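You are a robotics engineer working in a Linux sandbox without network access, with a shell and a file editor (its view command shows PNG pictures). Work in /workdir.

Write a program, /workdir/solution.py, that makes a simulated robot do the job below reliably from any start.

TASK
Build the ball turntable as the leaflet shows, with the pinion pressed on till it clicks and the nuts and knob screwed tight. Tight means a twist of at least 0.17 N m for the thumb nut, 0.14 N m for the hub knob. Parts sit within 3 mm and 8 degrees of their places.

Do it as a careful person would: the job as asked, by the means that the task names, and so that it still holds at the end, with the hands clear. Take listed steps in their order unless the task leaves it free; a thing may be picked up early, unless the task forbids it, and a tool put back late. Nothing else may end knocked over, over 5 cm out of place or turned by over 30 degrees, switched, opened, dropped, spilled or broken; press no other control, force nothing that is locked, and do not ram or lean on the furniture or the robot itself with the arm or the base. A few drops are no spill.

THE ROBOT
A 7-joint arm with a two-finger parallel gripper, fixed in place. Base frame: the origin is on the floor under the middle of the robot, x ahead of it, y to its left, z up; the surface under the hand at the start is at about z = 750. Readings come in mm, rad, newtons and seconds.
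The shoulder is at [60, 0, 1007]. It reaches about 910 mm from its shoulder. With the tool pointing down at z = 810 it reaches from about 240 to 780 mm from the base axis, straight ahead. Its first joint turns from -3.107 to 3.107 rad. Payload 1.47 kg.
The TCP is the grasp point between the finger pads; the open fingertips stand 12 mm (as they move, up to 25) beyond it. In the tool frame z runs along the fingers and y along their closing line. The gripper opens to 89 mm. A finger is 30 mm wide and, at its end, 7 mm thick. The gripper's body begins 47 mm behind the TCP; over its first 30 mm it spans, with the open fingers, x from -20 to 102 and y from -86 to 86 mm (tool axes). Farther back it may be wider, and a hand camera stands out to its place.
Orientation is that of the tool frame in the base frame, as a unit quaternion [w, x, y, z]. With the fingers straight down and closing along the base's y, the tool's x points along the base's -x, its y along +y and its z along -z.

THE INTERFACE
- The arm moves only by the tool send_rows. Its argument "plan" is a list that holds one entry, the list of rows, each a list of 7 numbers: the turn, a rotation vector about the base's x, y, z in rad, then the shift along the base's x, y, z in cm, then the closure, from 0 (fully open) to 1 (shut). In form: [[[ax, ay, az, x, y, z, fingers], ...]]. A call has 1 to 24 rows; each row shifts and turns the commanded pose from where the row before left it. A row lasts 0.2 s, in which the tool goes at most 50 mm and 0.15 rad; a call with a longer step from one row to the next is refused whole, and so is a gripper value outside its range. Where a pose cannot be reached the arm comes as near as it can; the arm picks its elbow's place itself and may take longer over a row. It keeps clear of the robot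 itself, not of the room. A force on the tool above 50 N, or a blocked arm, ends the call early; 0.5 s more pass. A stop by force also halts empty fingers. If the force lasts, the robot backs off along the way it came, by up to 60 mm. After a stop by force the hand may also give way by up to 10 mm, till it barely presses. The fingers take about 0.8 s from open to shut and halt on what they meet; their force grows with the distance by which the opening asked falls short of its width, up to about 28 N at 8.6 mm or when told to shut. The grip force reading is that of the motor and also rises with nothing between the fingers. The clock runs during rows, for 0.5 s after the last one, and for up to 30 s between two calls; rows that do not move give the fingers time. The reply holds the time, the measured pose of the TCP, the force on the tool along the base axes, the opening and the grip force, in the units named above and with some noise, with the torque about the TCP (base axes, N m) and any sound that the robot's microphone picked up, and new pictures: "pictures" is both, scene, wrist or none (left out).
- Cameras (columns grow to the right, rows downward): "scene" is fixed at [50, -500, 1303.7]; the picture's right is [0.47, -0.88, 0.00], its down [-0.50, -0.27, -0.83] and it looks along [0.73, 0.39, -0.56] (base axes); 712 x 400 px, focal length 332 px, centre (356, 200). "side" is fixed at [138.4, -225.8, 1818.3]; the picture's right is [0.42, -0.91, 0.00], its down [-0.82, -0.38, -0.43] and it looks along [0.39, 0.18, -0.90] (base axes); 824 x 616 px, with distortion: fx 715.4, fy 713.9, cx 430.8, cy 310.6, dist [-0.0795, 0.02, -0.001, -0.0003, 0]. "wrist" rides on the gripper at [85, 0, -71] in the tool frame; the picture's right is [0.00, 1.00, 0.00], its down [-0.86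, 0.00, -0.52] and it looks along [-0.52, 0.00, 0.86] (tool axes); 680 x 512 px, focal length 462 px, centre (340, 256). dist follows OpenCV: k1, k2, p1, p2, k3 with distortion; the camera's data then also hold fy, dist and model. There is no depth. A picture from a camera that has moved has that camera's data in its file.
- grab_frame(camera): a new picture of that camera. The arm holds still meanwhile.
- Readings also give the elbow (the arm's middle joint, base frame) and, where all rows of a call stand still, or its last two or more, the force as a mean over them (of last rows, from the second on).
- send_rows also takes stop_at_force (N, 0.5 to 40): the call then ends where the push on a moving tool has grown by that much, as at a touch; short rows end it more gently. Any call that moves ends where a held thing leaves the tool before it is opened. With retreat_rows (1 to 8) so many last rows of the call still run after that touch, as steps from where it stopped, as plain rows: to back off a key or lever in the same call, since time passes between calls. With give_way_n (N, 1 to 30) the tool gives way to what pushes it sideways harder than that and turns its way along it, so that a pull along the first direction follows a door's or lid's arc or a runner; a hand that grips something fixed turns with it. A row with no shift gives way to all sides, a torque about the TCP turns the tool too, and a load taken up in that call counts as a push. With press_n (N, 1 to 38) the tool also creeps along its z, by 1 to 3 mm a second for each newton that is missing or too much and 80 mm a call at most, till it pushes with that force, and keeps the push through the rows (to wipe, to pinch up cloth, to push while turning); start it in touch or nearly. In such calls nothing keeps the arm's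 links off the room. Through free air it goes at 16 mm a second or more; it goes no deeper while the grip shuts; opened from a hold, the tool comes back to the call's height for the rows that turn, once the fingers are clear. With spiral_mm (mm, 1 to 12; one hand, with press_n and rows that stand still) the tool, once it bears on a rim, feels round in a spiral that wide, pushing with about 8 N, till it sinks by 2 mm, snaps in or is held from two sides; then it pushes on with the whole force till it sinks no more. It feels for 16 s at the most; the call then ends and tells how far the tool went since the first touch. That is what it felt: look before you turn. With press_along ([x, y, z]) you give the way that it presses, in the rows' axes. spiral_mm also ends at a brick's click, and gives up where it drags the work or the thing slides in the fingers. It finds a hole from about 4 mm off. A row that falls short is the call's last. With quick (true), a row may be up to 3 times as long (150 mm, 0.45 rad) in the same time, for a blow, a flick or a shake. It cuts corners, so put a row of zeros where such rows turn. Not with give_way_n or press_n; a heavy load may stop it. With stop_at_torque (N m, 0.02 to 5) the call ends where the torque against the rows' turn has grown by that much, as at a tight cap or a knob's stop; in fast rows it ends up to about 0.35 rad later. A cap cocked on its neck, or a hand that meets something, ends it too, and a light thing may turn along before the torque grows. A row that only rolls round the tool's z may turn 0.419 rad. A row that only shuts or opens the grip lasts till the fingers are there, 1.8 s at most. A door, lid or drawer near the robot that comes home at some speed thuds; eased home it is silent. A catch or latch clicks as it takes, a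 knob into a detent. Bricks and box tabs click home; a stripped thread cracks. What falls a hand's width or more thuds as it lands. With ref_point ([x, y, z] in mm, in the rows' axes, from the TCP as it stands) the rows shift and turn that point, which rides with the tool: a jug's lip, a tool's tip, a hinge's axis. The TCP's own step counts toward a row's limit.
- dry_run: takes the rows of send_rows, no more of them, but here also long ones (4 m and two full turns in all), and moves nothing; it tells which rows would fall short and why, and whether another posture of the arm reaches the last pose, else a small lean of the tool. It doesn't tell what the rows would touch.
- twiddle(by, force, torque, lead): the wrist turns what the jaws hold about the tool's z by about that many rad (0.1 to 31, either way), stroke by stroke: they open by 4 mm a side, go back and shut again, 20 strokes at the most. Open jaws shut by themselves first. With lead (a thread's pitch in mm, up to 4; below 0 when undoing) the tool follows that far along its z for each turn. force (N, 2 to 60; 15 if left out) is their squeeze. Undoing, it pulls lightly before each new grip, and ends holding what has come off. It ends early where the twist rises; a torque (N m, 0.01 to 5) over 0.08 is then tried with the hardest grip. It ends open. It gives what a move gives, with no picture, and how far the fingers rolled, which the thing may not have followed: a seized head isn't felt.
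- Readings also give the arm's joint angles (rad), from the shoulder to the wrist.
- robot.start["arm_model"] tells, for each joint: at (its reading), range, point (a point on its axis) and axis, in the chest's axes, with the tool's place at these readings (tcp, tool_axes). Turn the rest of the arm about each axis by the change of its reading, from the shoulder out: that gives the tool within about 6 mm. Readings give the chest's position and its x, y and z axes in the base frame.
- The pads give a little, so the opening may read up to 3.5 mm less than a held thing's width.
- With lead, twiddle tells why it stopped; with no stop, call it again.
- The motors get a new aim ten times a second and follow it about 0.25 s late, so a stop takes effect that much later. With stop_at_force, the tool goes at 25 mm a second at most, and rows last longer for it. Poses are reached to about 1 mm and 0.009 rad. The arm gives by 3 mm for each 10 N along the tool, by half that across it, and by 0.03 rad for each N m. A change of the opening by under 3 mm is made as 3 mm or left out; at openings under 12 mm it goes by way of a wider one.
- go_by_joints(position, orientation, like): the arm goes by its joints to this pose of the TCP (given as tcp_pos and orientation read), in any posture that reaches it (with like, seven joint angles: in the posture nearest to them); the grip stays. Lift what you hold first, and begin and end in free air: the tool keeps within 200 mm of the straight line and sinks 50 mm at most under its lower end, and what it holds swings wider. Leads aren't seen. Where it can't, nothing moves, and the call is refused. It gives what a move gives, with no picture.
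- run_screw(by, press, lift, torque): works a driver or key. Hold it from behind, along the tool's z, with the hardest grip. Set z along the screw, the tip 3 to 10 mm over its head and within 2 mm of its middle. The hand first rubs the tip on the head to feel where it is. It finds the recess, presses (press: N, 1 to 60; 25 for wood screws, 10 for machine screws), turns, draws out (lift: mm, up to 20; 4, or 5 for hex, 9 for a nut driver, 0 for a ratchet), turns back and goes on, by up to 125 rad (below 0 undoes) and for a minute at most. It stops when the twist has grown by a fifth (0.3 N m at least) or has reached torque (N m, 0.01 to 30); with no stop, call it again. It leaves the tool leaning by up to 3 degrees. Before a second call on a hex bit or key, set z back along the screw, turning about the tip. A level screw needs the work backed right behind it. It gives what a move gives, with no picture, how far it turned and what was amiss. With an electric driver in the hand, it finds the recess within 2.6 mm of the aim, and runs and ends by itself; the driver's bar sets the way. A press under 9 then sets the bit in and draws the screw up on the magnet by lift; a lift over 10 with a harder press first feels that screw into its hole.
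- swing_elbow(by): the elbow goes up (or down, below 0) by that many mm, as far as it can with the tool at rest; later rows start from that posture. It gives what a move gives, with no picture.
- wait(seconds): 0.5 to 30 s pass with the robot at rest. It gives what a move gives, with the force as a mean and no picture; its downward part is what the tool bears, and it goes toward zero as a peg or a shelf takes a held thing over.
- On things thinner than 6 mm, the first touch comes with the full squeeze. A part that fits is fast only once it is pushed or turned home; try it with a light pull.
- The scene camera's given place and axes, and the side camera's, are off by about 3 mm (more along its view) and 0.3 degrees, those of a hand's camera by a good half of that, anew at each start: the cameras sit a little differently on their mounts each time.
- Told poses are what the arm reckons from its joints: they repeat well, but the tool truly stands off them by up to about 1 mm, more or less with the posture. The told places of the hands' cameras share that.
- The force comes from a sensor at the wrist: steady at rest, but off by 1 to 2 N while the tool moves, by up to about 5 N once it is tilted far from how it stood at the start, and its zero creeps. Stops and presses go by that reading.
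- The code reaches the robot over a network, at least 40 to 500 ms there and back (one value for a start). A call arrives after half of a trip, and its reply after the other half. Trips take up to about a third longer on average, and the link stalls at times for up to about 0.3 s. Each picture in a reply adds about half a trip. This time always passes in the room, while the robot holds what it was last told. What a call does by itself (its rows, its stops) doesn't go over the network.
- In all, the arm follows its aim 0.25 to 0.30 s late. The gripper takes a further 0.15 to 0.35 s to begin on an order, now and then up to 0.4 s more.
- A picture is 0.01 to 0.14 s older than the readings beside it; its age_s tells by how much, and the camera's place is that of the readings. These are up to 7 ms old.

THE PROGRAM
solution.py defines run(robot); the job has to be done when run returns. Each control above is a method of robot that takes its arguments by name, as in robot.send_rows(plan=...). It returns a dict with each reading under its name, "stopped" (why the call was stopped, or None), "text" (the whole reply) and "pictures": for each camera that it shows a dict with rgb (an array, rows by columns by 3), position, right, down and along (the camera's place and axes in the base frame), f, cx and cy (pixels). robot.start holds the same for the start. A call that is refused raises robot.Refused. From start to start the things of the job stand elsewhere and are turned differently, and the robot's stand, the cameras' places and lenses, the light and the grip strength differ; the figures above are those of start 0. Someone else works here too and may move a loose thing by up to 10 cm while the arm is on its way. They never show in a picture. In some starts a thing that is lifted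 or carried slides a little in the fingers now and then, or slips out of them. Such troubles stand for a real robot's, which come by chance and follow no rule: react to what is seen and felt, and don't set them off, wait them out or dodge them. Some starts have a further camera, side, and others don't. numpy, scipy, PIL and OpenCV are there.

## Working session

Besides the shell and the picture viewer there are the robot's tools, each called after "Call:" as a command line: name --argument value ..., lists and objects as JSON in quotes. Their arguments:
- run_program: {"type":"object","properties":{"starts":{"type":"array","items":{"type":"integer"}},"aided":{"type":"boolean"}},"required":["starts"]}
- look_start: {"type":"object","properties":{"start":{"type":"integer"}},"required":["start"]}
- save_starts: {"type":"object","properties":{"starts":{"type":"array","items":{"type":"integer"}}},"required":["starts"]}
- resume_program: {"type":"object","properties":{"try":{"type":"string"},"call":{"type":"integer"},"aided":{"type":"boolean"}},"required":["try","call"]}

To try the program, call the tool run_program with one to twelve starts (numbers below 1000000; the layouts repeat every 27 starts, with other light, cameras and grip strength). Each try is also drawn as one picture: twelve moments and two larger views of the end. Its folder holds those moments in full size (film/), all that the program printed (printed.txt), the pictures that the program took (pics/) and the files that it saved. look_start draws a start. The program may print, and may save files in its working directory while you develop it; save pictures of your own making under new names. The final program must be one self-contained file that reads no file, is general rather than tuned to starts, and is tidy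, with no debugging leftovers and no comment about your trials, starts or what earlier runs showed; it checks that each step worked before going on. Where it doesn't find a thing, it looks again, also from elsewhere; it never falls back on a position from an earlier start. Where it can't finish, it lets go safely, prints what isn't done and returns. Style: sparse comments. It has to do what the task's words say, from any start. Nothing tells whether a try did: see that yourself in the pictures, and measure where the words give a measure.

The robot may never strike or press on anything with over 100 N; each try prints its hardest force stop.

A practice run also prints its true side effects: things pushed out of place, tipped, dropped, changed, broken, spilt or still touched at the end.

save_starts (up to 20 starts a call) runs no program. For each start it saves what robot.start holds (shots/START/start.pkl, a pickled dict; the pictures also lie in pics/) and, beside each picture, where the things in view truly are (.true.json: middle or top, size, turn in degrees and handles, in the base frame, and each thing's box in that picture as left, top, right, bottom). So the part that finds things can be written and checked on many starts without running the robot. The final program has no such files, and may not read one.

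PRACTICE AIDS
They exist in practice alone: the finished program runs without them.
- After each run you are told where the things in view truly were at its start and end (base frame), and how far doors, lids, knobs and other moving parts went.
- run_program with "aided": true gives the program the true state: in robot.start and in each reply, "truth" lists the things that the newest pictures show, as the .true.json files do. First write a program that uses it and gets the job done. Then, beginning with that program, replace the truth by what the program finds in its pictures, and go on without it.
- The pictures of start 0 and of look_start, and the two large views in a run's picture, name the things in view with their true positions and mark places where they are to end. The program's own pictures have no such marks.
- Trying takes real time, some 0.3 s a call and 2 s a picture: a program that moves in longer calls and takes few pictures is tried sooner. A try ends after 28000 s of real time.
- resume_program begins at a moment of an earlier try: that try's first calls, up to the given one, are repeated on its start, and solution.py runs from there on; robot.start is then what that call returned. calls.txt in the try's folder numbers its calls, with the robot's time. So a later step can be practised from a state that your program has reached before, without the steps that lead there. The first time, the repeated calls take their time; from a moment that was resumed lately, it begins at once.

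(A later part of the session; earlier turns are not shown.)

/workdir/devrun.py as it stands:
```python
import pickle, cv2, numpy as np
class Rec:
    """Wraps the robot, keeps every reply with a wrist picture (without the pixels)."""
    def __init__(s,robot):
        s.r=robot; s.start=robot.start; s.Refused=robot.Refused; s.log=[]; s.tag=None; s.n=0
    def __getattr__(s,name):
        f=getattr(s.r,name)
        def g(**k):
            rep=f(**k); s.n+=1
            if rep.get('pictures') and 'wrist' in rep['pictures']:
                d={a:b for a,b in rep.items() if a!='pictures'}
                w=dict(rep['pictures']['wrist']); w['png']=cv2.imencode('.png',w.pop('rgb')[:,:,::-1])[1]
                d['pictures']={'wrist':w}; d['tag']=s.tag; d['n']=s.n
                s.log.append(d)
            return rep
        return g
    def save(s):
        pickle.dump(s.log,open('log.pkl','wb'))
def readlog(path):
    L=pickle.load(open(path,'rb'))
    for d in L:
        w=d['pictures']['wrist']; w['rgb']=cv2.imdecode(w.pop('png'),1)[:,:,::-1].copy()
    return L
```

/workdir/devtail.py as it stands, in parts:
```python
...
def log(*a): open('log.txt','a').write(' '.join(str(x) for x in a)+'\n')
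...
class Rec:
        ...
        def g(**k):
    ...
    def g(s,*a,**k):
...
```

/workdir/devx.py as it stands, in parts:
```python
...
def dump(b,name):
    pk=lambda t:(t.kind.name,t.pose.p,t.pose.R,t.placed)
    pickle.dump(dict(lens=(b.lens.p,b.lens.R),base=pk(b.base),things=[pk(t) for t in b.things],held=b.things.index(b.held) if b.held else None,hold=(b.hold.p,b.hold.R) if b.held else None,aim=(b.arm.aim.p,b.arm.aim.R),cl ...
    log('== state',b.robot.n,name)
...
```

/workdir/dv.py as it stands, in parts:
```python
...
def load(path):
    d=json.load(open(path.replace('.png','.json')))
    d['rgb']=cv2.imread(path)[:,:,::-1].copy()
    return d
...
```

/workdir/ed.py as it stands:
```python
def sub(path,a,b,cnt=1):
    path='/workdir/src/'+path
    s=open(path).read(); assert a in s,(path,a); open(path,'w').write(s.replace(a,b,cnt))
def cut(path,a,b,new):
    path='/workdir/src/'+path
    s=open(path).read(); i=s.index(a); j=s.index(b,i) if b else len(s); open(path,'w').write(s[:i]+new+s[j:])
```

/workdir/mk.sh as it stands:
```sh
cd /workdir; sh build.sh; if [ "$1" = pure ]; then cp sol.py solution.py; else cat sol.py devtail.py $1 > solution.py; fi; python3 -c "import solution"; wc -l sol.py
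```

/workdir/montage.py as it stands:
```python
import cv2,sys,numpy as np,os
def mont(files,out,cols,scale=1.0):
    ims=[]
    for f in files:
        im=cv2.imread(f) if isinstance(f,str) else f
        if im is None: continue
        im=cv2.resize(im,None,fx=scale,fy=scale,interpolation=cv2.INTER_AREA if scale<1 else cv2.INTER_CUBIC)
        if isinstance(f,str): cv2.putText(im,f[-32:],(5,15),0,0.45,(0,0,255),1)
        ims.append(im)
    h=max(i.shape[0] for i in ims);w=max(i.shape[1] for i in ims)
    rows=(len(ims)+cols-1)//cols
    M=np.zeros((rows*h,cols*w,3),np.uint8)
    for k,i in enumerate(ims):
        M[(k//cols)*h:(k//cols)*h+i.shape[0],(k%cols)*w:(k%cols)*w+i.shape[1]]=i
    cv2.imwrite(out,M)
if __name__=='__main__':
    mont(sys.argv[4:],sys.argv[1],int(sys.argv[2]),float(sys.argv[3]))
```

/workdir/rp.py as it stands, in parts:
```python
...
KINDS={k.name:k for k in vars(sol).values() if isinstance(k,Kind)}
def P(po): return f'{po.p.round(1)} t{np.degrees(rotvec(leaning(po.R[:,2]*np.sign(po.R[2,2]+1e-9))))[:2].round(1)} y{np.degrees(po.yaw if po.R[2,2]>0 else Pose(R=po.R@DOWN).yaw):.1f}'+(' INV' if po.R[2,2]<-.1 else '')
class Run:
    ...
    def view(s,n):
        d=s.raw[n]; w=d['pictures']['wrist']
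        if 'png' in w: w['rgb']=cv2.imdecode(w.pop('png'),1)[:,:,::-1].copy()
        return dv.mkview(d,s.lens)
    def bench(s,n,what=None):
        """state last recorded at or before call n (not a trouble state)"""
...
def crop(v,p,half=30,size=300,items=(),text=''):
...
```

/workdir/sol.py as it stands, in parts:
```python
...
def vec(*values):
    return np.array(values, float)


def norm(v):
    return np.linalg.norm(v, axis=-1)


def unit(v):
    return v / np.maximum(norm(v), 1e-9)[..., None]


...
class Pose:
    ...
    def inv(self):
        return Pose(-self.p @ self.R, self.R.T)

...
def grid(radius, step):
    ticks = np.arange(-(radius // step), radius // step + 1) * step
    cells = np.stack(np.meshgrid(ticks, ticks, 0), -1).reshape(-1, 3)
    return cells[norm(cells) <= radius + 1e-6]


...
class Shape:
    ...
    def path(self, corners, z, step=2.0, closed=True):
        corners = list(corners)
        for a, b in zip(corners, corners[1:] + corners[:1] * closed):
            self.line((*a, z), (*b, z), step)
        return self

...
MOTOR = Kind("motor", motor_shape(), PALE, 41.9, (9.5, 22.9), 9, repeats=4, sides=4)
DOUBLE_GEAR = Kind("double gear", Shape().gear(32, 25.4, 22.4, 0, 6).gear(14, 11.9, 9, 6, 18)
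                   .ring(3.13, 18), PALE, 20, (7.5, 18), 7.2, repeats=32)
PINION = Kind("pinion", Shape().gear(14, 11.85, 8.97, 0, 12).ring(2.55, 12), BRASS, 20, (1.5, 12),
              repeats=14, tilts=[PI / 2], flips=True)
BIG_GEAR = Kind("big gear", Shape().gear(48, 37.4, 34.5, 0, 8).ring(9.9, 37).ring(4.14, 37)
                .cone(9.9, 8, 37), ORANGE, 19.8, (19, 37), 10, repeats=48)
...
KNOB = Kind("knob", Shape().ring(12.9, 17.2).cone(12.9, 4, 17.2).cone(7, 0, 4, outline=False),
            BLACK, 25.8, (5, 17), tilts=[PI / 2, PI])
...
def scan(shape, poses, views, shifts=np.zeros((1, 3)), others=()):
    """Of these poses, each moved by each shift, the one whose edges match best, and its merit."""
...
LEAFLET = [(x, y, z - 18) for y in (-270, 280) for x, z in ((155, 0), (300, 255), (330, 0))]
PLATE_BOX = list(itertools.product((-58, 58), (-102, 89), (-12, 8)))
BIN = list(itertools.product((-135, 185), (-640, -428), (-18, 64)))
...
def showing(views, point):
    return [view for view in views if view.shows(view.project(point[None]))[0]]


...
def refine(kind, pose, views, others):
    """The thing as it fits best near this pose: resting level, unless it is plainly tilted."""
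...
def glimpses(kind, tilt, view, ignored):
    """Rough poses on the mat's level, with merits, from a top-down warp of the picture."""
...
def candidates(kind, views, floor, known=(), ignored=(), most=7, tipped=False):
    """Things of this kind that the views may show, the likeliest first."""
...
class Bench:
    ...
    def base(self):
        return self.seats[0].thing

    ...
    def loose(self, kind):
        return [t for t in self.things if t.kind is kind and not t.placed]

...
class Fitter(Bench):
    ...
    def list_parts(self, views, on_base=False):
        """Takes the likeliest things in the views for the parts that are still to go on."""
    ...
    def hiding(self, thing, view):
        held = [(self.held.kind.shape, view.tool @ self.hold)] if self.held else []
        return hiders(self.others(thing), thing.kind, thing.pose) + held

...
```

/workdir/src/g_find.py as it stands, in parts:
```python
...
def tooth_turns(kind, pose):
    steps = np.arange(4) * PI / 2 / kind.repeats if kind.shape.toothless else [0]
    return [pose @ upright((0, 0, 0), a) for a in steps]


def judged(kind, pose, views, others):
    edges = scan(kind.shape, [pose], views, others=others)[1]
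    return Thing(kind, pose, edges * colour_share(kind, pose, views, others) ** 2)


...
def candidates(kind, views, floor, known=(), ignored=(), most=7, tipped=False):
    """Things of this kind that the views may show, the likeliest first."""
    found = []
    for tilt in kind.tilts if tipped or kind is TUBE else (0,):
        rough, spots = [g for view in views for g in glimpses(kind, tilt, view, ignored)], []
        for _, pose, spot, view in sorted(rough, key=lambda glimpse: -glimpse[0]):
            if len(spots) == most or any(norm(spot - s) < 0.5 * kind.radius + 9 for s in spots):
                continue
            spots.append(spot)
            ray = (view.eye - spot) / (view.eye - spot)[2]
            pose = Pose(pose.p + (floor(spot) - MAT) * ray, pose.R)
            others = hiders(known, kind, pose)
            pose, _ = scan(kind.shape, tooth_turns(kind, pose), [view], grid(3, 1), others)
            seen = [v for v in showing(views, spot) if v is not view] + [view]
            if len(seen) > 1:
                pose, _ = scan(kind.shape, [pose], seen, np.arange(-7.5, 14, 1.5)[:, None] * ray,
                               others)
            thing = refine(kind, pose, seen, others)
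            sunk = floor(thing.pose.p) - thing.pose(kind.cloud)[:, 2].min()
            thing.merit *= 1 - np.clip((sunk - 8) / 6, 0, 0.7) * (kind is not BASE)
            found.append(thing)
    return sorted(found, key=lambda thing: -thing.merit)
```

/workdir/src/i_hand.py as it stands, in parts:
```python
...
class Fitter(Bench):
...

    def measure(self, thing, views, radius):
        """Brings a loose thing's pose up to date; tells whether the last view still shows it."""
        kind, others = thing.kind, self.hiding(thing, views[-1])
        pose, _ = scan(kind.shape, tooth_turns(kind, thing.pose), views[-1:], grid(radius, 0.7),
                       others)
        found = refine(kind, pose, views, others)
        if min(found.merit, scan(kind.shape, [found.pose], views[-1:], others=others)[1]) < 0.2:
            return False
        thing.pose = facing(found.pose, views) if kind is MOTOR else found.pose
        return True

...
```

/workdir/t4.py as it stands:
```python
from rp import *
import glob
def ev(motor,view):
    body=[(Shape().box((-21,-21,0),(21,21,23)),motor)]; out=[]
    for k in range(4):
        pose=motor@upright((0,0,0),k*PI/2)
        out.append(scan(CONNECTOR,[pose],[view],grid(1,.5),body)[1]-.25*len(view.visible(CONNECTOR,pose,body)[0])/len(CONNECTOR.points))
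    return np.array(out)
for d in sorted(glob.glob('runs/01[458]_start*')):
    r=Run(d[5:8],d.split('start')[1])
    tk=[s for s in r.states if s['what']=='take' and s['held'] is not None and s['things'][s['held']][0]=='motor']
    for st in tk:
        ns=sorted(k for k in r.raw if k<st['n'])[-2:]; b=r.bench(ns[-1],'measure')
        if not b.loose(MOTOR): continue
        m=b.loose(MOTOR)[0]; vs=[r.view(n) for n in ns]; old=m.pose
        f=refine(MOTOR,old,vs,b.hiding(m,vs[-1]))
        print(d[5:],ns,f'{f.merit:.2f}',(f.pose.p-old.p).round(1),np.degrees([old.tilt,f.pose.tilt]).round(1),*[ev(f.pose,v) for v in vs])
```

```bash
cd /workdir; cat >> t4.py <<'EOF'
import re
for d in sorted(glob.glob('runs/01[45]_start*')):
    r=Run(d[5:8],d.split('start')[1]); n=0; ns=[]
    for l in open(d+'/log.txt'):
        m=re.match(r'  #(\d+).* pic ',l)
        if m: n=int(m[1])
        if 'meas motor' in l: ns.append(n)
    ns=ns[-2:]; b=r.bench(ns[-1],'measure')
    if not b.loose(MOTOR): continue
    m=b.loose(MOTOR)[0]; vs=[r.view(n) for n in ns]; old=m.pose
    f=refine(MOTOR,old,vs,b.hiding(m,vs[-1]))
    print(d[5:],ns,f'{f.merit:.2f}',(f.pose.p-old.p).round(1),np.degrees([old.tilt,f.pose.tilt]).round(1),*[ev(f.pose,v) for v in vs])
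EOF
python3 t4.py | tail -15; cat st1.py | head -30; cat det_dev.py | head -50
```

```text
018_start48 [65, 66] 0.61 [-0.  0.  0.] [0.2 0.2] [ 0.36 -0.14 -0.14 -0.12] [ 0.21 -0.1   0.   -0.1 ]
014_start1 [24, 25] 0.68 [0.4 0.1 0.1] [ 9.7 10.6] [ 0.33 -0.26 -0.25 -0.12] [ 0.   -0.16 -0.26 -0.13]
014_start4 [26, 28] 0.62 [-0.1  0.  -0.1] [13.  12.9] [ 0.22 -0.25 -0.08  0.03] [ 0.33 -0.16  0.   -0.13]
015_start0 [36, 38] 0.54 [ 0.3  0.9 -0.2] [2.4 0.1] [ 0.26 -0.13 -0.13 -0.13] [ 0.25 -0.11  0.   -0.08]
015_start10 [24, 25] 0.71 [0. 0. 0.] [0.1 0.1] [ 0.27 -0.16 -0.14 -0.11] [ 0.23 -0.13  0.   -0.08]
015_start14 [26, 27] 0.68 [-0. -0.  0.] [0.1 0. ] [ 0.29 -0.18 -0.18 -0.15] [ 0.19 -0.13  0.   -0.13]
015_start2 [24, 25] 0.67 [-0.1 -0.5  0.1] [11.  12.3] [ 0.29 -0.12 -0.24 -0.27] [ 0.26 -0.11  0.   -0.13]
015_start21 [25, 26] 0.72 [0.3 0.2 0.1] [8.3 9.1] [ 0.26 -0.14 -0.27 -0.16] [ 0.29 -0.13  0.   -0.1 ]
015_start23 [31, 32] 0.60 [-0. -0.  0.] [0.  0.1] [ 0.3  -0.15 -0.24 -0.17] [ 0.16 -0.04  0.   -0.11]
015_start24 [64, 65] 0.71 [-0.1 -0.1  0.1] [6.3 6.6] [ 0.32 -0.25 -0.11 -0.11] [ 0.   -0.12 -0.31 -0.06]
015_start25 [29, 30] 0.68 [-0. -0.  0.] [0.2 0.2] [ 0.33 -0.13 -0.17 -0.13] [ 0.32 -0.13  0.   -0.09]
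015_start3 [24, 25] 0.67 [ 0. -0. -0.] [0.1 0.1] [ 0.41 -0.14 -0.12 -0.16] [ 0.38 -0.15  0.   -0.12]
015_start54 [40, 42] 0.61 [ 0. -0.  0.] [0. 0.] [ 0.26 -0.13 -0.1  -0.09] [ 0.16 -0.12  0.   -0.12]
015_start8 [27, 28] 0.70 [ 0. -0.  0.] [9.1 9.2] [ 0.35 -0.15 -0.13 -0.1 ] [ 0.35 -0.15  0.   -0.11]
015_start9 [27, 28] 0.69 [-0. -0.  0.] [9.7 9.8] [ 0.3  -0.1  -0.09 -0.2 ] [ 0.34 -0.11  0.    0.  ]
import re,glob,sys,collections,numpy as np
Z=collections.defaultdict(list); M=collections.defaultdict(list); S=collections.defaultdict(list); SM=collections.defaultdict(list)
for f in sum((glob.glob(f'runs/{r}_start*/log.txt') for r in sys.argv[1:]),[]):
    for l in open(f):
        m=re.match(r'\s+meas (.*?) \[(.*?)\] t\[(.*?)\].* m (\S+)',l)
        if m:
            p=np.array(m[2].split(),float); t=np.array(m[3].split(),float); M[m[1]].append(float(m[4]))
            if np.hypot(*t)<2: Z[m[1]].append(p[2])
        m=re.match(r'\s+at_seat (.*?) \[(.*?)\] .* m (\S+)',l)
        if m: S[m[1]].append(np.array(m[2].split(),float)); SM[m[1]].append(float(m[3]))
for k in Z:
    z=np.array(Z[k]); s=np.array(S[k]) if S[k] else np.zeros((1,3))
    print(f'{k:12}','z',np.percentile(z,[0,25,50,75,100]).round(1),'m',np.percentile(M[k],[0,10,50]).round(2),'seat',np.median(s,axis=0).round(1),'zr',s[:,2].min(),s[:,2].max(),'m',np.percentile(SM[k] or [0],[0,10,50]).round(2))
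import sys,time; sys.path.insert(0,'/workdir')
from devx import *
from devrun import readlog
for s in map(int,sys.argv[1:]):
    l=readlog(f'runs/007_start{s}/log.pkl')
    vs=[dv.mkview(d) for d in l[:5]]; lens=lens_from_fingers(vs)
    for v in vs: v.calibrate(lens)
    T=l[0]['truth']; t0=time.time()
    C=candidates(BASE,vs,lambda p:PLATE)
    b=[t for t in T if t['name']=='bridge plate'][0]['centre']; B=vec(b[0]+42,b[1]-169,768)
    print('==',s,'base',C[0].pose.p-B,f'{np.degrees(C[0].pose.yaw):.1f}',[round(float(c.merit),2) for c in C[:4]],f'{time.time()-t0:.0f}s')
    base=C[0]
    def floor(p):
        xy=base.pose.inv()(p)[:2]; return MAT if np.all((xy>MAT_CORNERS[0])&(xy<MAT_CORNERS[1])) else TABLE
    for k in list(KINDS.values())[1:]:
        t0=time.time(); C=candidates(k,vs,floor,[base],[base.pose(LEAFLET),base.pose(BIN),base.pose(PLATE_BOX)])
        out=[]
        for c in C[:{TUBE:5,NUT:3,STAND:4,BALL:4}.get(k,2)]:
            near=min(T,key=lambda t:norm(vec(*t['centre'])-c.middle)); d=c.middle-near['centre']
            ok=KN[near['name']] is k and norm(d)<10
            out.append(f"{c.merit:.2f}"+(f"*{norm(d[:2]):.0f},{d[2]:.0f},t{np.degrees(c.pose.tilt):.0f}/{near['tilt']}" if ok else f"({near['name'][-6:] if norm(d)<25 else base.pose.inv()(c.middle)[:2].round().astype(int)}{'L' if c.pose.tilt>1 else ''})"))
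        print(k.name[-6:],*out,end=" | ")
    print()
```

```bash
cd /workdir; cat > t5.py <<'EOF'
import sys
from rp import *
import glob,json,collections
from multiprocessing import Pool
NAMES={'pancake stepper':'motor','ball bearing':'bearing','bridge plate':'bridge','round platter':'platter','practice ball':'ball'}
def truth(s):
    T={}
    for f in glob.glob(f'shots/{s%27}/pics/*.true.json'):
        d=json.load(open(f)); d=d if isinstance(d,list) else d.get('things',d)
        for t in d:
            p=t.get('centre') or t.get('middle'); T[(t['name'],tuple(np.round(p[:2],-0)))]=(NAMES.get(t['name'],t['name']),np.array(p))
    return list(T.values())
def one(d):
    s=int(d.split('start')[1]); r=Run(d[5:8],s); ns=sorted(r.raw)[:5]; vs=[r.view(n) for n in ns]
    st=[x for x in r.states if x['things']][0]; b=r.bench(st['n']); b.things=b.things[:1]; b.surveys=int(sys.argv[1])
    w=b.wanted; b.wanted=lambda k:w(k)+2
    b.list_parts(vs); T=truth(s); out=[]
    for k in list(KINDS.values())[1:]:
        L=b.loose(k)
        if k in (PINION,KNOB): tr=L[:1]
        else: tr=[t for t in L if any(n==k.name and norm(p-t.middle)<12 for n,p in T)]
        out.append((k.name,s,[t.merit for t in tr]+[0]*(w(k)-len(tr)),[(t.merit,b.base.pose.inv()(t.middle)[:2].round(),round(t.pose.tilt,1)) for t in L if t not in tr]))
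    return out
if __name__=='__main__':
    D=sum((sorted(glob.glob(f'runs/{p}_start*')) for p in sys.argv[2:]),[])
    R=sum(Pool(2).map(one,D),[]); pickle.dump(R,open('t5.pkl','wb'))
    for k in list(KINDS)[1:]:
        tr=sorted((round(float(m),2),s) for n,s,T,F in R if n==k for m in T); fa=sorted(((round(float(f[0]),2),s,f[1].tolist(),float(f[2])) for n,s,T,F in R if n==k for f in F),reverse=True)
        print(k,'TRUE',*tr[:5],'med',tr[len(tr)//2][0],'FALSE',len(fa),*fa[:4])
EOF
head -c 400 shots/8/pics/000_scene.true.json; echo; time python3 t5.py 1 015 017
```

```text
{"time_s": 0.0, "things": [{"name": "pancake stepper", "centre": [445.0, 525.0, 773.0], "size": [49.0, 42.0, 37.0], "yaw": 121.0, "tilt": 9, "foot_top_z": [750.0, 796.0], "box": [228, 349, 256, 378]}, {"name": "double gear", "centre": [586.0, 475.0, 765.0], "size": [47.0, 47.0, 18.0], "yaw": -163.0, "tilt": 0, "foot_top_z": [756.0, 774.0], "box": [162, 355, 187, 381]}, {"name": "ball bearing", "ce
bearing TRUE (0.77, 30) (0.79, 3) (0.81, 9) (0.81, 23) (0.82, 8) med 0.85 FALSE 11 (0.26, 51, [107.0, 623.0], 0.4) (0.25, 36, [110.0, 623.0], 0.4) (0.25, 24, [108.0, 623.0], 0.4) (0.24, 52, [107.0, 623.0], 0.4)
motor TRUE (0.54, 2) (0.55, 30) (0.57, 3) (0.58, 8) (0.59, 24) med 0.62 FALSE 1 (0.21, 30, [27.0, 312.0], 0.0)
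double gear TRUE (0.0, 30) (0.24, 3) (0.32, 23) (0.39, 8) (0.43, 14) med 0.6 FALSE 0
pinion TRUE (0.0, 10) (0.0, 21) (0.0, 23) (0.0, 37) (0.0, 48) med 0.56 FALSE 0
big gear TRUE (0.0, 30) (0.27, 23) (0.31, 3) (0.32, 14) (0.47, 8) med 0.58 FALSE 0
spacer tube TRUE (0.43, 8) (0.45, 35) (0.53, 10) (0.55, 14) (0.57, 0) med 0.63 FALSE 34 (0.39, 14, [206.0, -285.0], 1.6) (0.37, 54, [-123.0, -132.0], 1.6) (0.34, 21, [-80.0, 348.0], 1.6) (0.33, 48, [-78.0, 350.0], 1.6)
bridge TRUE (0.76, 30) (0.77, 3) (0.77, 14) (0.77, 23) (0.78, 10) med 0.8 FALSE 0
thumb nut TRUE (0.74, 21) (0.74, 21) (0.74, 48) (0.75, 48) (0.77, 30) med 0.82 FALSE 7 (0.46, 23, [-127.0, 321.0], 0.1) (0.41, 48, [-113.0, 347.0], 0.0) (0.41, 21, [-115.0, 349.0], 0.0) (0.39, 50, [-126.0, 320.0], 0.6)
platter TRUE (0.53, 23) (0.54, 14) (0.54, 30) (0.55, 3) (0.55, 10) med 0.56 FALSE 0
knob TRUE (0.61, 23) (0.62, 30) (0.63, 3) (0.63, 29) (0.64, 10) med 0.68 FALSE 3 (0.19, 3, [-122.0, -688.0], 0.4) (0.17, 30, [-120.0, -692.0], 0.0) (0.14, 35, [-121.0, -691.0], 0.0)
ball stand TRUE (0.54, 21) (0.55, 9) (0.56, 3) (0.56, 14) (0.56, 30) med 0.66 FALSE 0
ball TRUE (0.64, 3) (0.64, 30) (0.65, 9) (0.65, 14) (0.65, 36) med 0.72 FALSE 0
real	3m10.222s
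user	6m9.410s
sys	0m5.244s
```

```bash
cd /workdir; cat > v.py <<'EOF'
from rp import *
ims=[]
for run,s,k,p in (('017',30,DOUBLE_GEAR,(612,507,765)),('017',30,BIG_GEAR,(658,358,774)),('015',3,DOUBLE_GEAR,(612,507,765)),('017',48,PINION,(-113,347)),('015',23,PINION,(-127,321)),('017',37,PINION,None),('015',10,PINION,None),('017',30,PINION,None)):
    r=Run(run,s); vs=[r.view(n) for n in sorted(r.raw)[:5]]; st=[x for x in r.states if x['things']][0]; b=r.bench(st['n']); base=b.things[0]
    C=candidates(k,vs,b.floor,[base],[base.pose(h) for h in (LEAFLET,BIN,PLATE_BOX)])
    print(s,k.name,[(base.pose.inv()(c.middle)[:2].round().tolist(),round(float(c.merit),2),round(float(c.pose.tilt),2)) for c in C[:4]])
    p=C[0].middle if p is None else vec(*p) if len(p)==3 else base.pose((*p,-8))
    v=showing(vs,p)[0]; c=[c for c in C if norm(c.middle-p)<15]
    ims.append(crop(v,p,max(25,k.radius*1.3),380,[(k.shape,c[0].pose)] if c else [],str(s)))
mont(ims,'pics/x.png',4)
EOF
python3 v.py
```

```text
30 double gear [([33.0, 322.0], 0.05, 0.0), ([-232.0, 198.0], -0.0, 0.0), ([85.0, 371.0], -0.04, 0.0), ([-73.0, 372.0], -0.05, 0.0)]
30 big gear [([77.0, 171.0], 0.16, 0.0)]
3 double gear [([32.0, 320.0], 0.24, 0.0), ([-233.0, 192.0], 0.01, 0.0), ([-53.0, 369.0], -0.02, 0.0), ([-5.0, 368.0], -0.04, 0.0)]
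48 pinion [([103.0, 28.0], 0.2, 0.0), ([110.0, -30.0], 0.19, 0.0), ([86.0, 156.0], 0.1, 0.0), ([-111.0, 345.0], 0.05, 0.0)]
23 pinion [([101.0, -11.0], 0.21, 0.0), ([107.0, 96.0], 0.2, 0.0), ([-127.0, 320.0], 0.19, 0.46), ([86.0, 174.0], 0.07, 0.0)]
37 pinion [([-127.0, 268.0], 0.24, 0.51), ([102.0, -11.0], 0.24, 0.0), ([102.0, 44.0], 0.24, 0.0), ([85.0, 169.0], 0.07, 0.0)]
10 pinion [([101.0, -11.0], 0.23, 0.0), ([102.0, 44.0], 0.22, 0.0), ([-182.0, 205.0], 0.12, 0.0), ([-124.0, 269.0], 0.1, 0.53)]
30 pinion [([-242.0, 188.0], 0.41, 0.0), ([102.0, -11.0], 0.2, 0.0), ([108.0, 66.0], 0.2, 0.0), ([84.0, 173.0], 0.06, 0.0)]
```

View /workdir/pics/x.png

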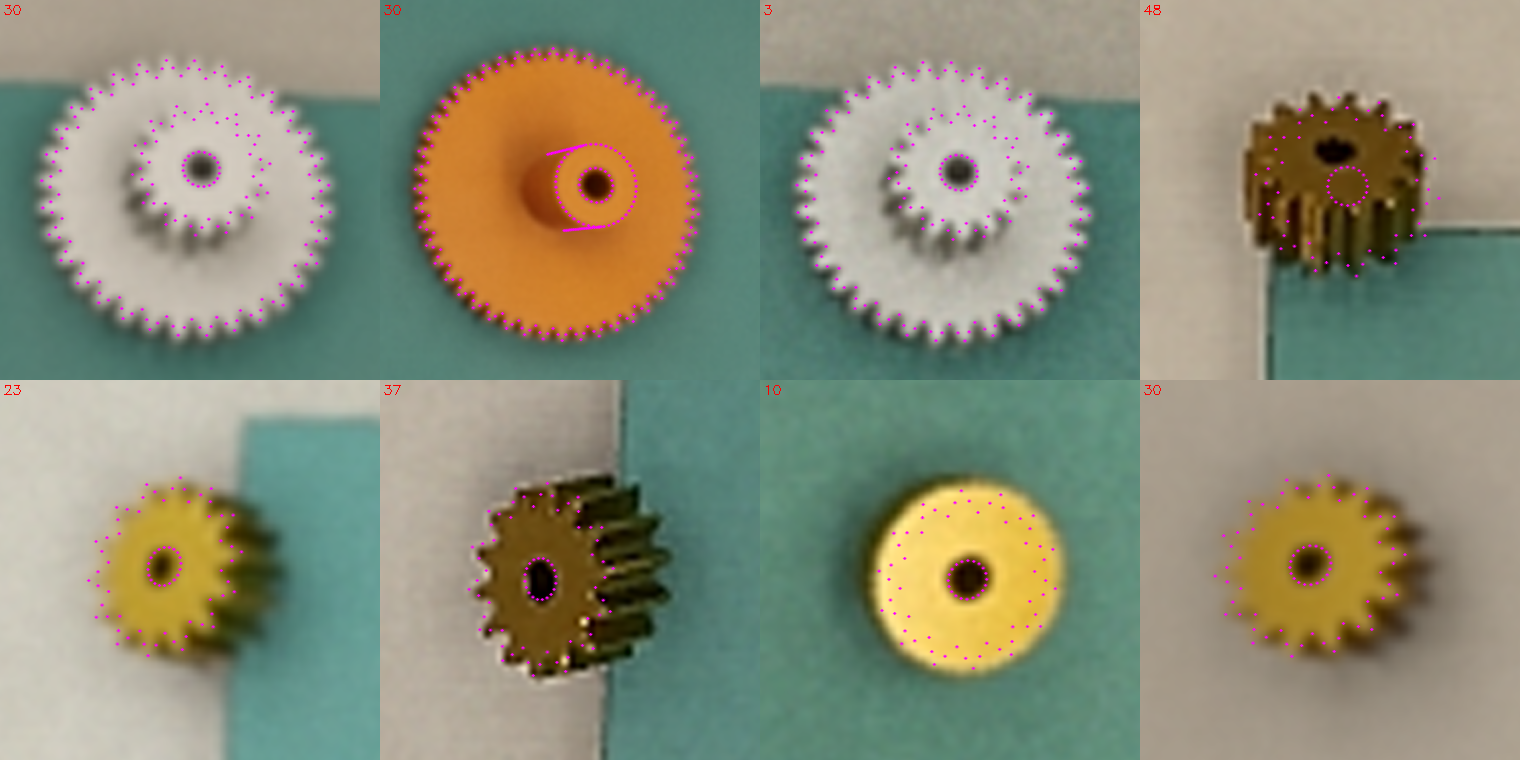

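```bash
cd /workdir; cat > v.py <<'EOF'
from rp import *
for run,s in (('017',30),('015',3),('017',48),('015',23),('017',37),('015',10),('015',21),('017',50),('017',52),('015',14)):
    r=Run(run,s); vs=[r.view(n) for n in sorted(r.raw)[:5]]; st=[x for x in r.states if x['things']][0]; b=r.bench(st['n']); base=b.things[0]
    for k in (DOUBLE_GEAR,BIG_GEAR,PINION):
        G=sorted([g for v in vs for g in glimpses(k,0,v,[base.pose(h) for h in (LEAFLET,BIN,PLATE_BOX)])],key=lambda g:-g[0]); out=[]
        for m,_,spot,_ in G:
            if all(norm(spot-o[1])>20 for o in out): out.append((m,spot))
        print(s if k is DOUBLE_GEAR else '|',*[f'{m:.2f}{base.pose.inv()(p)[:2].round().astype(int).tolist()}' for m,p in out[:2+2*(k is PINION)]],end=' ')
    print()
EOF
python3 v.py; grep -A12 "== pinion" runs/018_start48/log.txt | cut -c1-130 | grep -v "#"
```

```text
30 0.83[31, 321] 0.52[-120, 331] | 0.87[77, 171] | 0.75[108, 65] 0.75[103, -11] 0.70[-240, 186] 0.52[86, 173] 
3 0.84[32, 320] 0.49[-119, 332] | 0.87[77, 171] | 0.76[108, 65] 0.75[102, -11] 0.68[-240, 188] 0.50[87, 173] 
48 0.89[6, 310] 0.51[-139, 242] | 0.88[77, 153] | 0.73[103, 27] 0.72[110, -30] 0.70[-112, 345] 0.46[-109, -125] 
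23 0.83[24, 324] 0.49[-198, 150] | 0.87[79, 172] | 0.75[101, -12] 0.74[106, 96] 0.71[-125, 319] 0.56[86, 175] 
37 0.88[-2, 306] 0.48[-184, 204] | 0.87[79, 173] | 0.74[102, 44] 0.73[102, -12] 0.61[-124, 270] 0.48[-120, 12] 
10 0.88[-1, 304] 0.50[-182, 206] | 0.86[78, 173] | 0.74[103, -11] 0.72[102, 43] 0.69[-123, 269] 0.49[-185, 208] 
21 0.87[4, 311] 0.49[-141, 244] | 0.85[73, 155] | 0.74[101, 28] 0.73[-115, 346] 0.73[108, -29] 0.49[-110, -124] 
50 0.86[23, 324] 0.48[-199, 149] | 0.88[79, 171] | 0.77[107, 95] 0.77[103, -13] 0.59[-126, 316] 0.46[-61, -162] 
52 0.88[-26, 297] 0.53[-238, 170] | 0.87[78, 172] | 0.73[103, -11] 0.73[103, 43] 0.65[-108, 330] 0.49[87, 174] 
14 0.88[49, 285] 0.53[-203, 205] | 0.87[79, 172] | 0.76[102, -11] 0.76[102, 44] 0.70[-250, 300] 0.50[87, 176] 
== pinion
LIST bridge [590 255 768] t0 m0.82; ball [519 -48 776] t0 m0.79; mb nut [734 114 763] t0 m0.74; ball [ 436 -143  768] t0 m0.74; ba
    meas pinion [517.1 431.4 751.5] t[-28.6   0.2] y4.1 m 0.52
    plan [514.9 435.4 783.4] t[-17.3  -2. ] y-100.3 INV 38 
    meas pinion [515.7 426.8 752.8] t[-34.3   2. ] y3.7 m 0.23
    plan [514.4 432.7 782.1] t[-23.1  -0.3] y-100.8 INV 38 
```

```bash
cd /workdir; cat > /tmp/e.py <<'EOF'
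import sys; sys.path.insert(0,'/workdir')
from ed import *
sub('g_find.py','for _, pose, spot, view in sorted(rough','for merit, pose, spot, view in sorted(rough')
sub('g_find.py','''            sunk = floor''','''            if kind.shape.toothless and not tilt:  # teeth blur from afar
                thing.merit = max(thing.merit, merit - 0.42)
            sunk = floor''')
cut('i_hand.py','    def measure(self, thing, views, radius):','        found = refine(kind, pose, views, others)','''    def measure(self, thing, views):
        """Brings a loose thing's pose up to date; tells whether the last view still shows it."""
        kind, others, shifts = thing.kind, self.hiding(thing, views[-1]), grid(12, 0.7)
        if len(views) > 1:
            depths = np.arange(-7, 7.1, 0.7)[:, None] * unit(views[0].eye - thing.middle)
            shifts = np.vstack([grid(1.4, 0.7) + depth for depth in depths])
        pose, _ = scan(kind.shape, tooth_turns(kind, thing.pose), views, shifts, others)
''')
EOF
python3 /tmp/e.py; sh mk.sh; cat > t6.py <<'EOF'
from rp import *
import glob,re,sys
from multiprocessing import Pool
def one(d):
    r=Run(d[5:8],d.split('start')[1]); n=0; seq=[]; out=[]
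    for l in open(d+'/log.txt'):
        m=re.match(r'  #(\d+).* pic ',l)
        if m: n=int(m[1])
        m=re.match(r'\s+meas (.*?) \[(.*?)\] .* m (\S+)',l)
        if m: seq.append((n,m[1],np.array(m[2].split(),float),float(m[3])))
    for a,c in zip(seq,seq[1:]):
        if a[1]==c[1] and c[0]-a[0]<=2 and a[1] in sys.argv[1].split(','):
            k=KINDS[a[1]]; b=r.bench(a[0],'measure'); t=min(b.loose(k),key=lambda t:norm(t.pose.p-a[2])); v0,v1=r.view(a[0]),r.view(c[0])
            b.measure(t,[v0]); p0=t.pose; m0=judged(k,p0,[v0],b.hiding(t,v0)).merit
            ok=b.measure(t,[v0,v1]); m=[judged(k,t.pose,[v],b.hiding(t,v)).merit for v in (v0,v1)]
            out.append(f'{d[5:]} {a[1]} {c[0]} {ok} one {m0:.2f} t{np.degrees(p0.tilt):.0f} two {m[0]:.2f} {m[1]:.2f} t{np.degrees(t.pose.tilt):.0f} d{(t.pose.p-p0.p).round(1)} was {c[3]}')
    return out
if __name__=='__main__':
    for o in Pool(2).map(one,sorted(glob.glob('runs/01[458]_start*'))):
        for l in o: print(l)
EOF
python3 t6.py pinion
```

```text
1573 sol.py
014_start1 pinion 56 True one 0.69 t0 two 0.69 0.63 t0 d[-0.  -0.   0.9] was 0.75
014_start4 pinion 60 True one 0.72 t0 two 0.57 0.46 t0 d[ 0.4 -0.4  2.3] was 0.3
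015_start0 pinion 73 True one 0.72 t5 two 0.74 0.58 t0 d[ 0.8  0.1 -0.8] was 0.71
015_start10 pinion 54 True one 0.61 t31 two 0.53 0.45 t34 d[ 0.6 -0.4  4.5] was 0.56
015_start10 pinion 55 True one 0.48 t32 two 0.45 0.65 t33 d[0.3 0.8 2. ] was 0.69
015_start14 pinion 55 True one 0.75 t0 two 0.74 0.46 t0 d[-0.2  0.   1.4] was 0.64
015_start2 pinion 60 True one 0.75 t9 two 0.69 0.39 t0 d[-1.2 -1.6  1. ] was 0.6
015_start21 pinion 59 True one 0.48 t30 two 0.47 0.44 t31 d[-0.2 -0.5  3. ] was 0.51
015_start23 pinion 64 True one 0.36 t0 two 0.27 0.31 t28 d[5.3 0.1 4.7] was 0.32
015_start24 pinion 105 True one 0.65 t0 two 0.60 0.64 t0 d[-0.  -0.1  2.3] was 0.75
015_start24 pinion 106 True one 0.63 t0 two 0.64 0.76 t0 d[-0.1  0.5  0.6] was 0.81
015_start25 pinion 64 True one 0.72 t0 two 0.74 0.60 t0 d[-0.1 -0.   0.8] was 0.73
015_start3 pinion 72 True one 0.76 t0 two 0.75 0.51 t0 d[ 0.  -0.1  2.1] was 0.68
015_start8 pinion 56 True one 0.74 t9 two 0.67 0.43 t0 d[-0.3 -1.7  1.1] was 0.61
018_start35 pinion 69 True one 0.76 t0 two 0.72 0.67 t0 d[-0.1 -0.1  1.4] was 0.76
018_start48 pinion 110 True one 0.54 t29 two 0.41 0.49 t31 d[-0.4 -0.5  2.8] was 0.23
```

```bash
cd /workdir; cat > v.py <<'EOF'
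from rp import *
ims=[]
for run,s,n in (('015',2,60),('015',8,56),('014',4,60),('015',23,64)):
    r=Run(run,s); n0=max(k for k in r.raw if k<n); b=r.bench(n0,'measure'); t=b.loose(PINION)[0]; v0,v1=r.view(n0),r.view(n)
    b.measure(t,[v0]); p0=t.pose; b.measure(t,[v0,v1])
    print(P(p0),P(t.pose))
    for v in (v0,v1): ims.append(crop(v,t.middle,20,380,[(PINION.shape,t.pose)],str(s)))
mont(ims,'pics/x.png',4)
EOF
python3 v.py
```

```text
[357.7 201.4 748.9] t[ 7.3 -6. ] y-2.2 [356.5 199.9 750. ] t[-0. -0.] y-2.2
[420.8 368.9 748.7] t[ 8.7 -0.6] y-2.1 [420.5 367.2 749.8] t[-0.  0.] y-2.4
[531.3 408.2 754.9] t[ 0. -0.] y16.7 [531.7 407.9 757.2] t[ 0. -0.] y16.2
[450.5 407.4 750.2] t[0. 0.] y5.1 [455.8 407.5 754.9] t[  1.  -27.7] y4.6
```

View /workdir/pics/x.png

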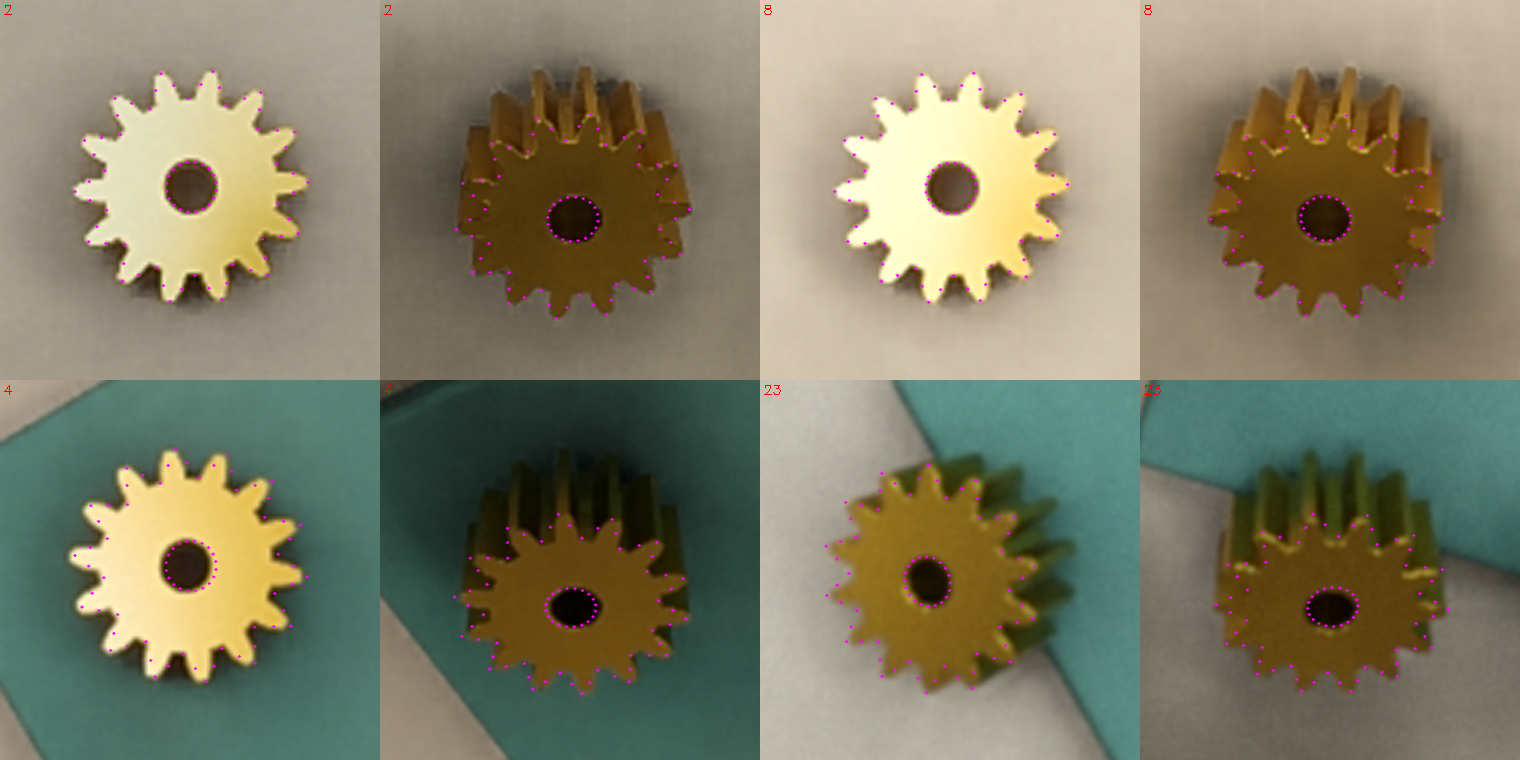

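```bash
cd /workdir; python3 - <<'EOF'
from rp import *
import re
r=Run('018',48)
L=open(r.dir+'/log.txt').read().split('\n')
for l in L:
    m=re.match(r'  #(\d+) go_by',l)
    if m:
        n=int(m[1]); 
        for k in sorted(k for k in r.raw if k<n)[-2:]: print(n,k,np.array(r.raw[k]['tcp_pos']),np.array(r.raw[k]['joint angles']))
EOF
sed -n '/#250 /,/#262 /p' runs/018_start48/log.txt | cut -c1-170
```

```text
54 50 [629.9 121.7 814.1] [ 0.41  0.55 -0.23  1.77  0.13  0.82 -1.4 ]
54 52 [632.9 118.7 833.8] [ 0.36  0.53 -0.19  1.73  0.16  0.89 -1.47]
130 125 [631.6 135.5 817.8] [ 0.93  0.78 -0.8   1.64  0.41  1.    1.61]
130 128 [631.4 143.3 857.4] [ 0.95  0.73 -0.83  1.59  0.36  1.09  1.64]
140 132 [605.5 164.3 868.3] [ 0.46  0.43 -0.01  1.83 -0.62  0.95  1.89]
140 134 [632.  121.3 847.1] [-0.4   0.65  0.75  1.68 -0.51  1.02 -2.62]
195 189 [680.1  79.7 824.2] [-0.25  1.01  0.52  1.01 -0.13  1.45 -2.21]
195 192 [686.   67.9 859.1] [-0.24  1.01  0.52  0.9  -0.13  1.56 -2.22]
218 215 [586.5 111.4 884.1] [ 0.96  0.21 -0.69  2.23 -0.53  0.46  1.27]
218 216 [708.  157.4 830.3] [ 0.77  0.86 -0.56  1.4  -0.1   0.9   1.5 ]
258 254 [589.6  86.  848.4] [ 0.76  0.44 -0.66  1.93  0.36  0.89  3.06]
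258 256 [589.3  86.  885.4] [ 1.16  1.62 -1.93  1.79  1.55  1.93  3.06]
333 330 [630.7  39.9 891.5] [ 0.49  0.46 -0.5   1.72  0.24  1.03  3.06]
333 331 [630.4  38.6 917.3] [ 0.97  1.49 -1.9   1.58  1.49  1.9   3.06]
  #250  12  pic t=707 [563.  130.  892.9] F [ 1.3  1.2 -0.6] gap 88.9  
    at_seat thumb nut [0.  1.  3.7] [588.9  87.2 822.8] t[ 0. -0.] y0.0 m 0.72
  #251  15  pic t=712 [588.4  87.1 872. ] F [ 0.   0.6 -0.2] gap 36.4  
  #252  5 stop_at=5  t=714 [588.7  87.  851.4] F [-0.3  0.7 -0.4] gap 36.4  
  #253 twiddle  by=31 lead=1.0 force=20 torque=0.25  t=777 [589.6  86.  848.5] F [ 0.   0.2 -0.3] gap 37.4  fingers rolled=18.85
  #254  2  pic t=778 [589.6  86.  848.4] F [ 0.   0.1 -0.2] gap 37.4  
    at_seat thumb nut [-0.7  0.1  2.1] [588.2  86.3 821.1] t[-0.  0.] y0.1 m 0.64
  #255  24   t=781 [589.2  86.5 885.9] F [-0.2  0.6  0.1] gap 37.4  
  #256  2  pic t=782 [589.3  86.  885.4] F [-0.3  0.2 -0.1] gap 37.4  
  #257  7   t=784 [588.4  87.7 966.2] F [ 0.   0.  -0.3] gap 37.4  
  #258 go_by_joints    t=790 [ 504.    73.1 1057.2] F [-0.3  0.  -0.4] gap 37.4  
  #259  17  pic t=794 [588.2  86.2 870.3] F [ 0.   0.4 -0.2] gap 37.4  
  #260  5 stop_at=5  t=796 [588.   86.  849.6] F [ 0.1  0.4 -0.2] gap 37.4  
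  #261 twiddle  by=31 lead=1.0 force=20 torque=0.25  t=842 [588.5  86.5 847.5] F [ 0.1  0.4 -0.5] gap 36.7 STOP the twist at the wrist rose to the torque asked for finger
  #262  3   t=844 [588.7  86.3 859.1] F [ 0.   0.3 -0.4] gap 36.7  
```

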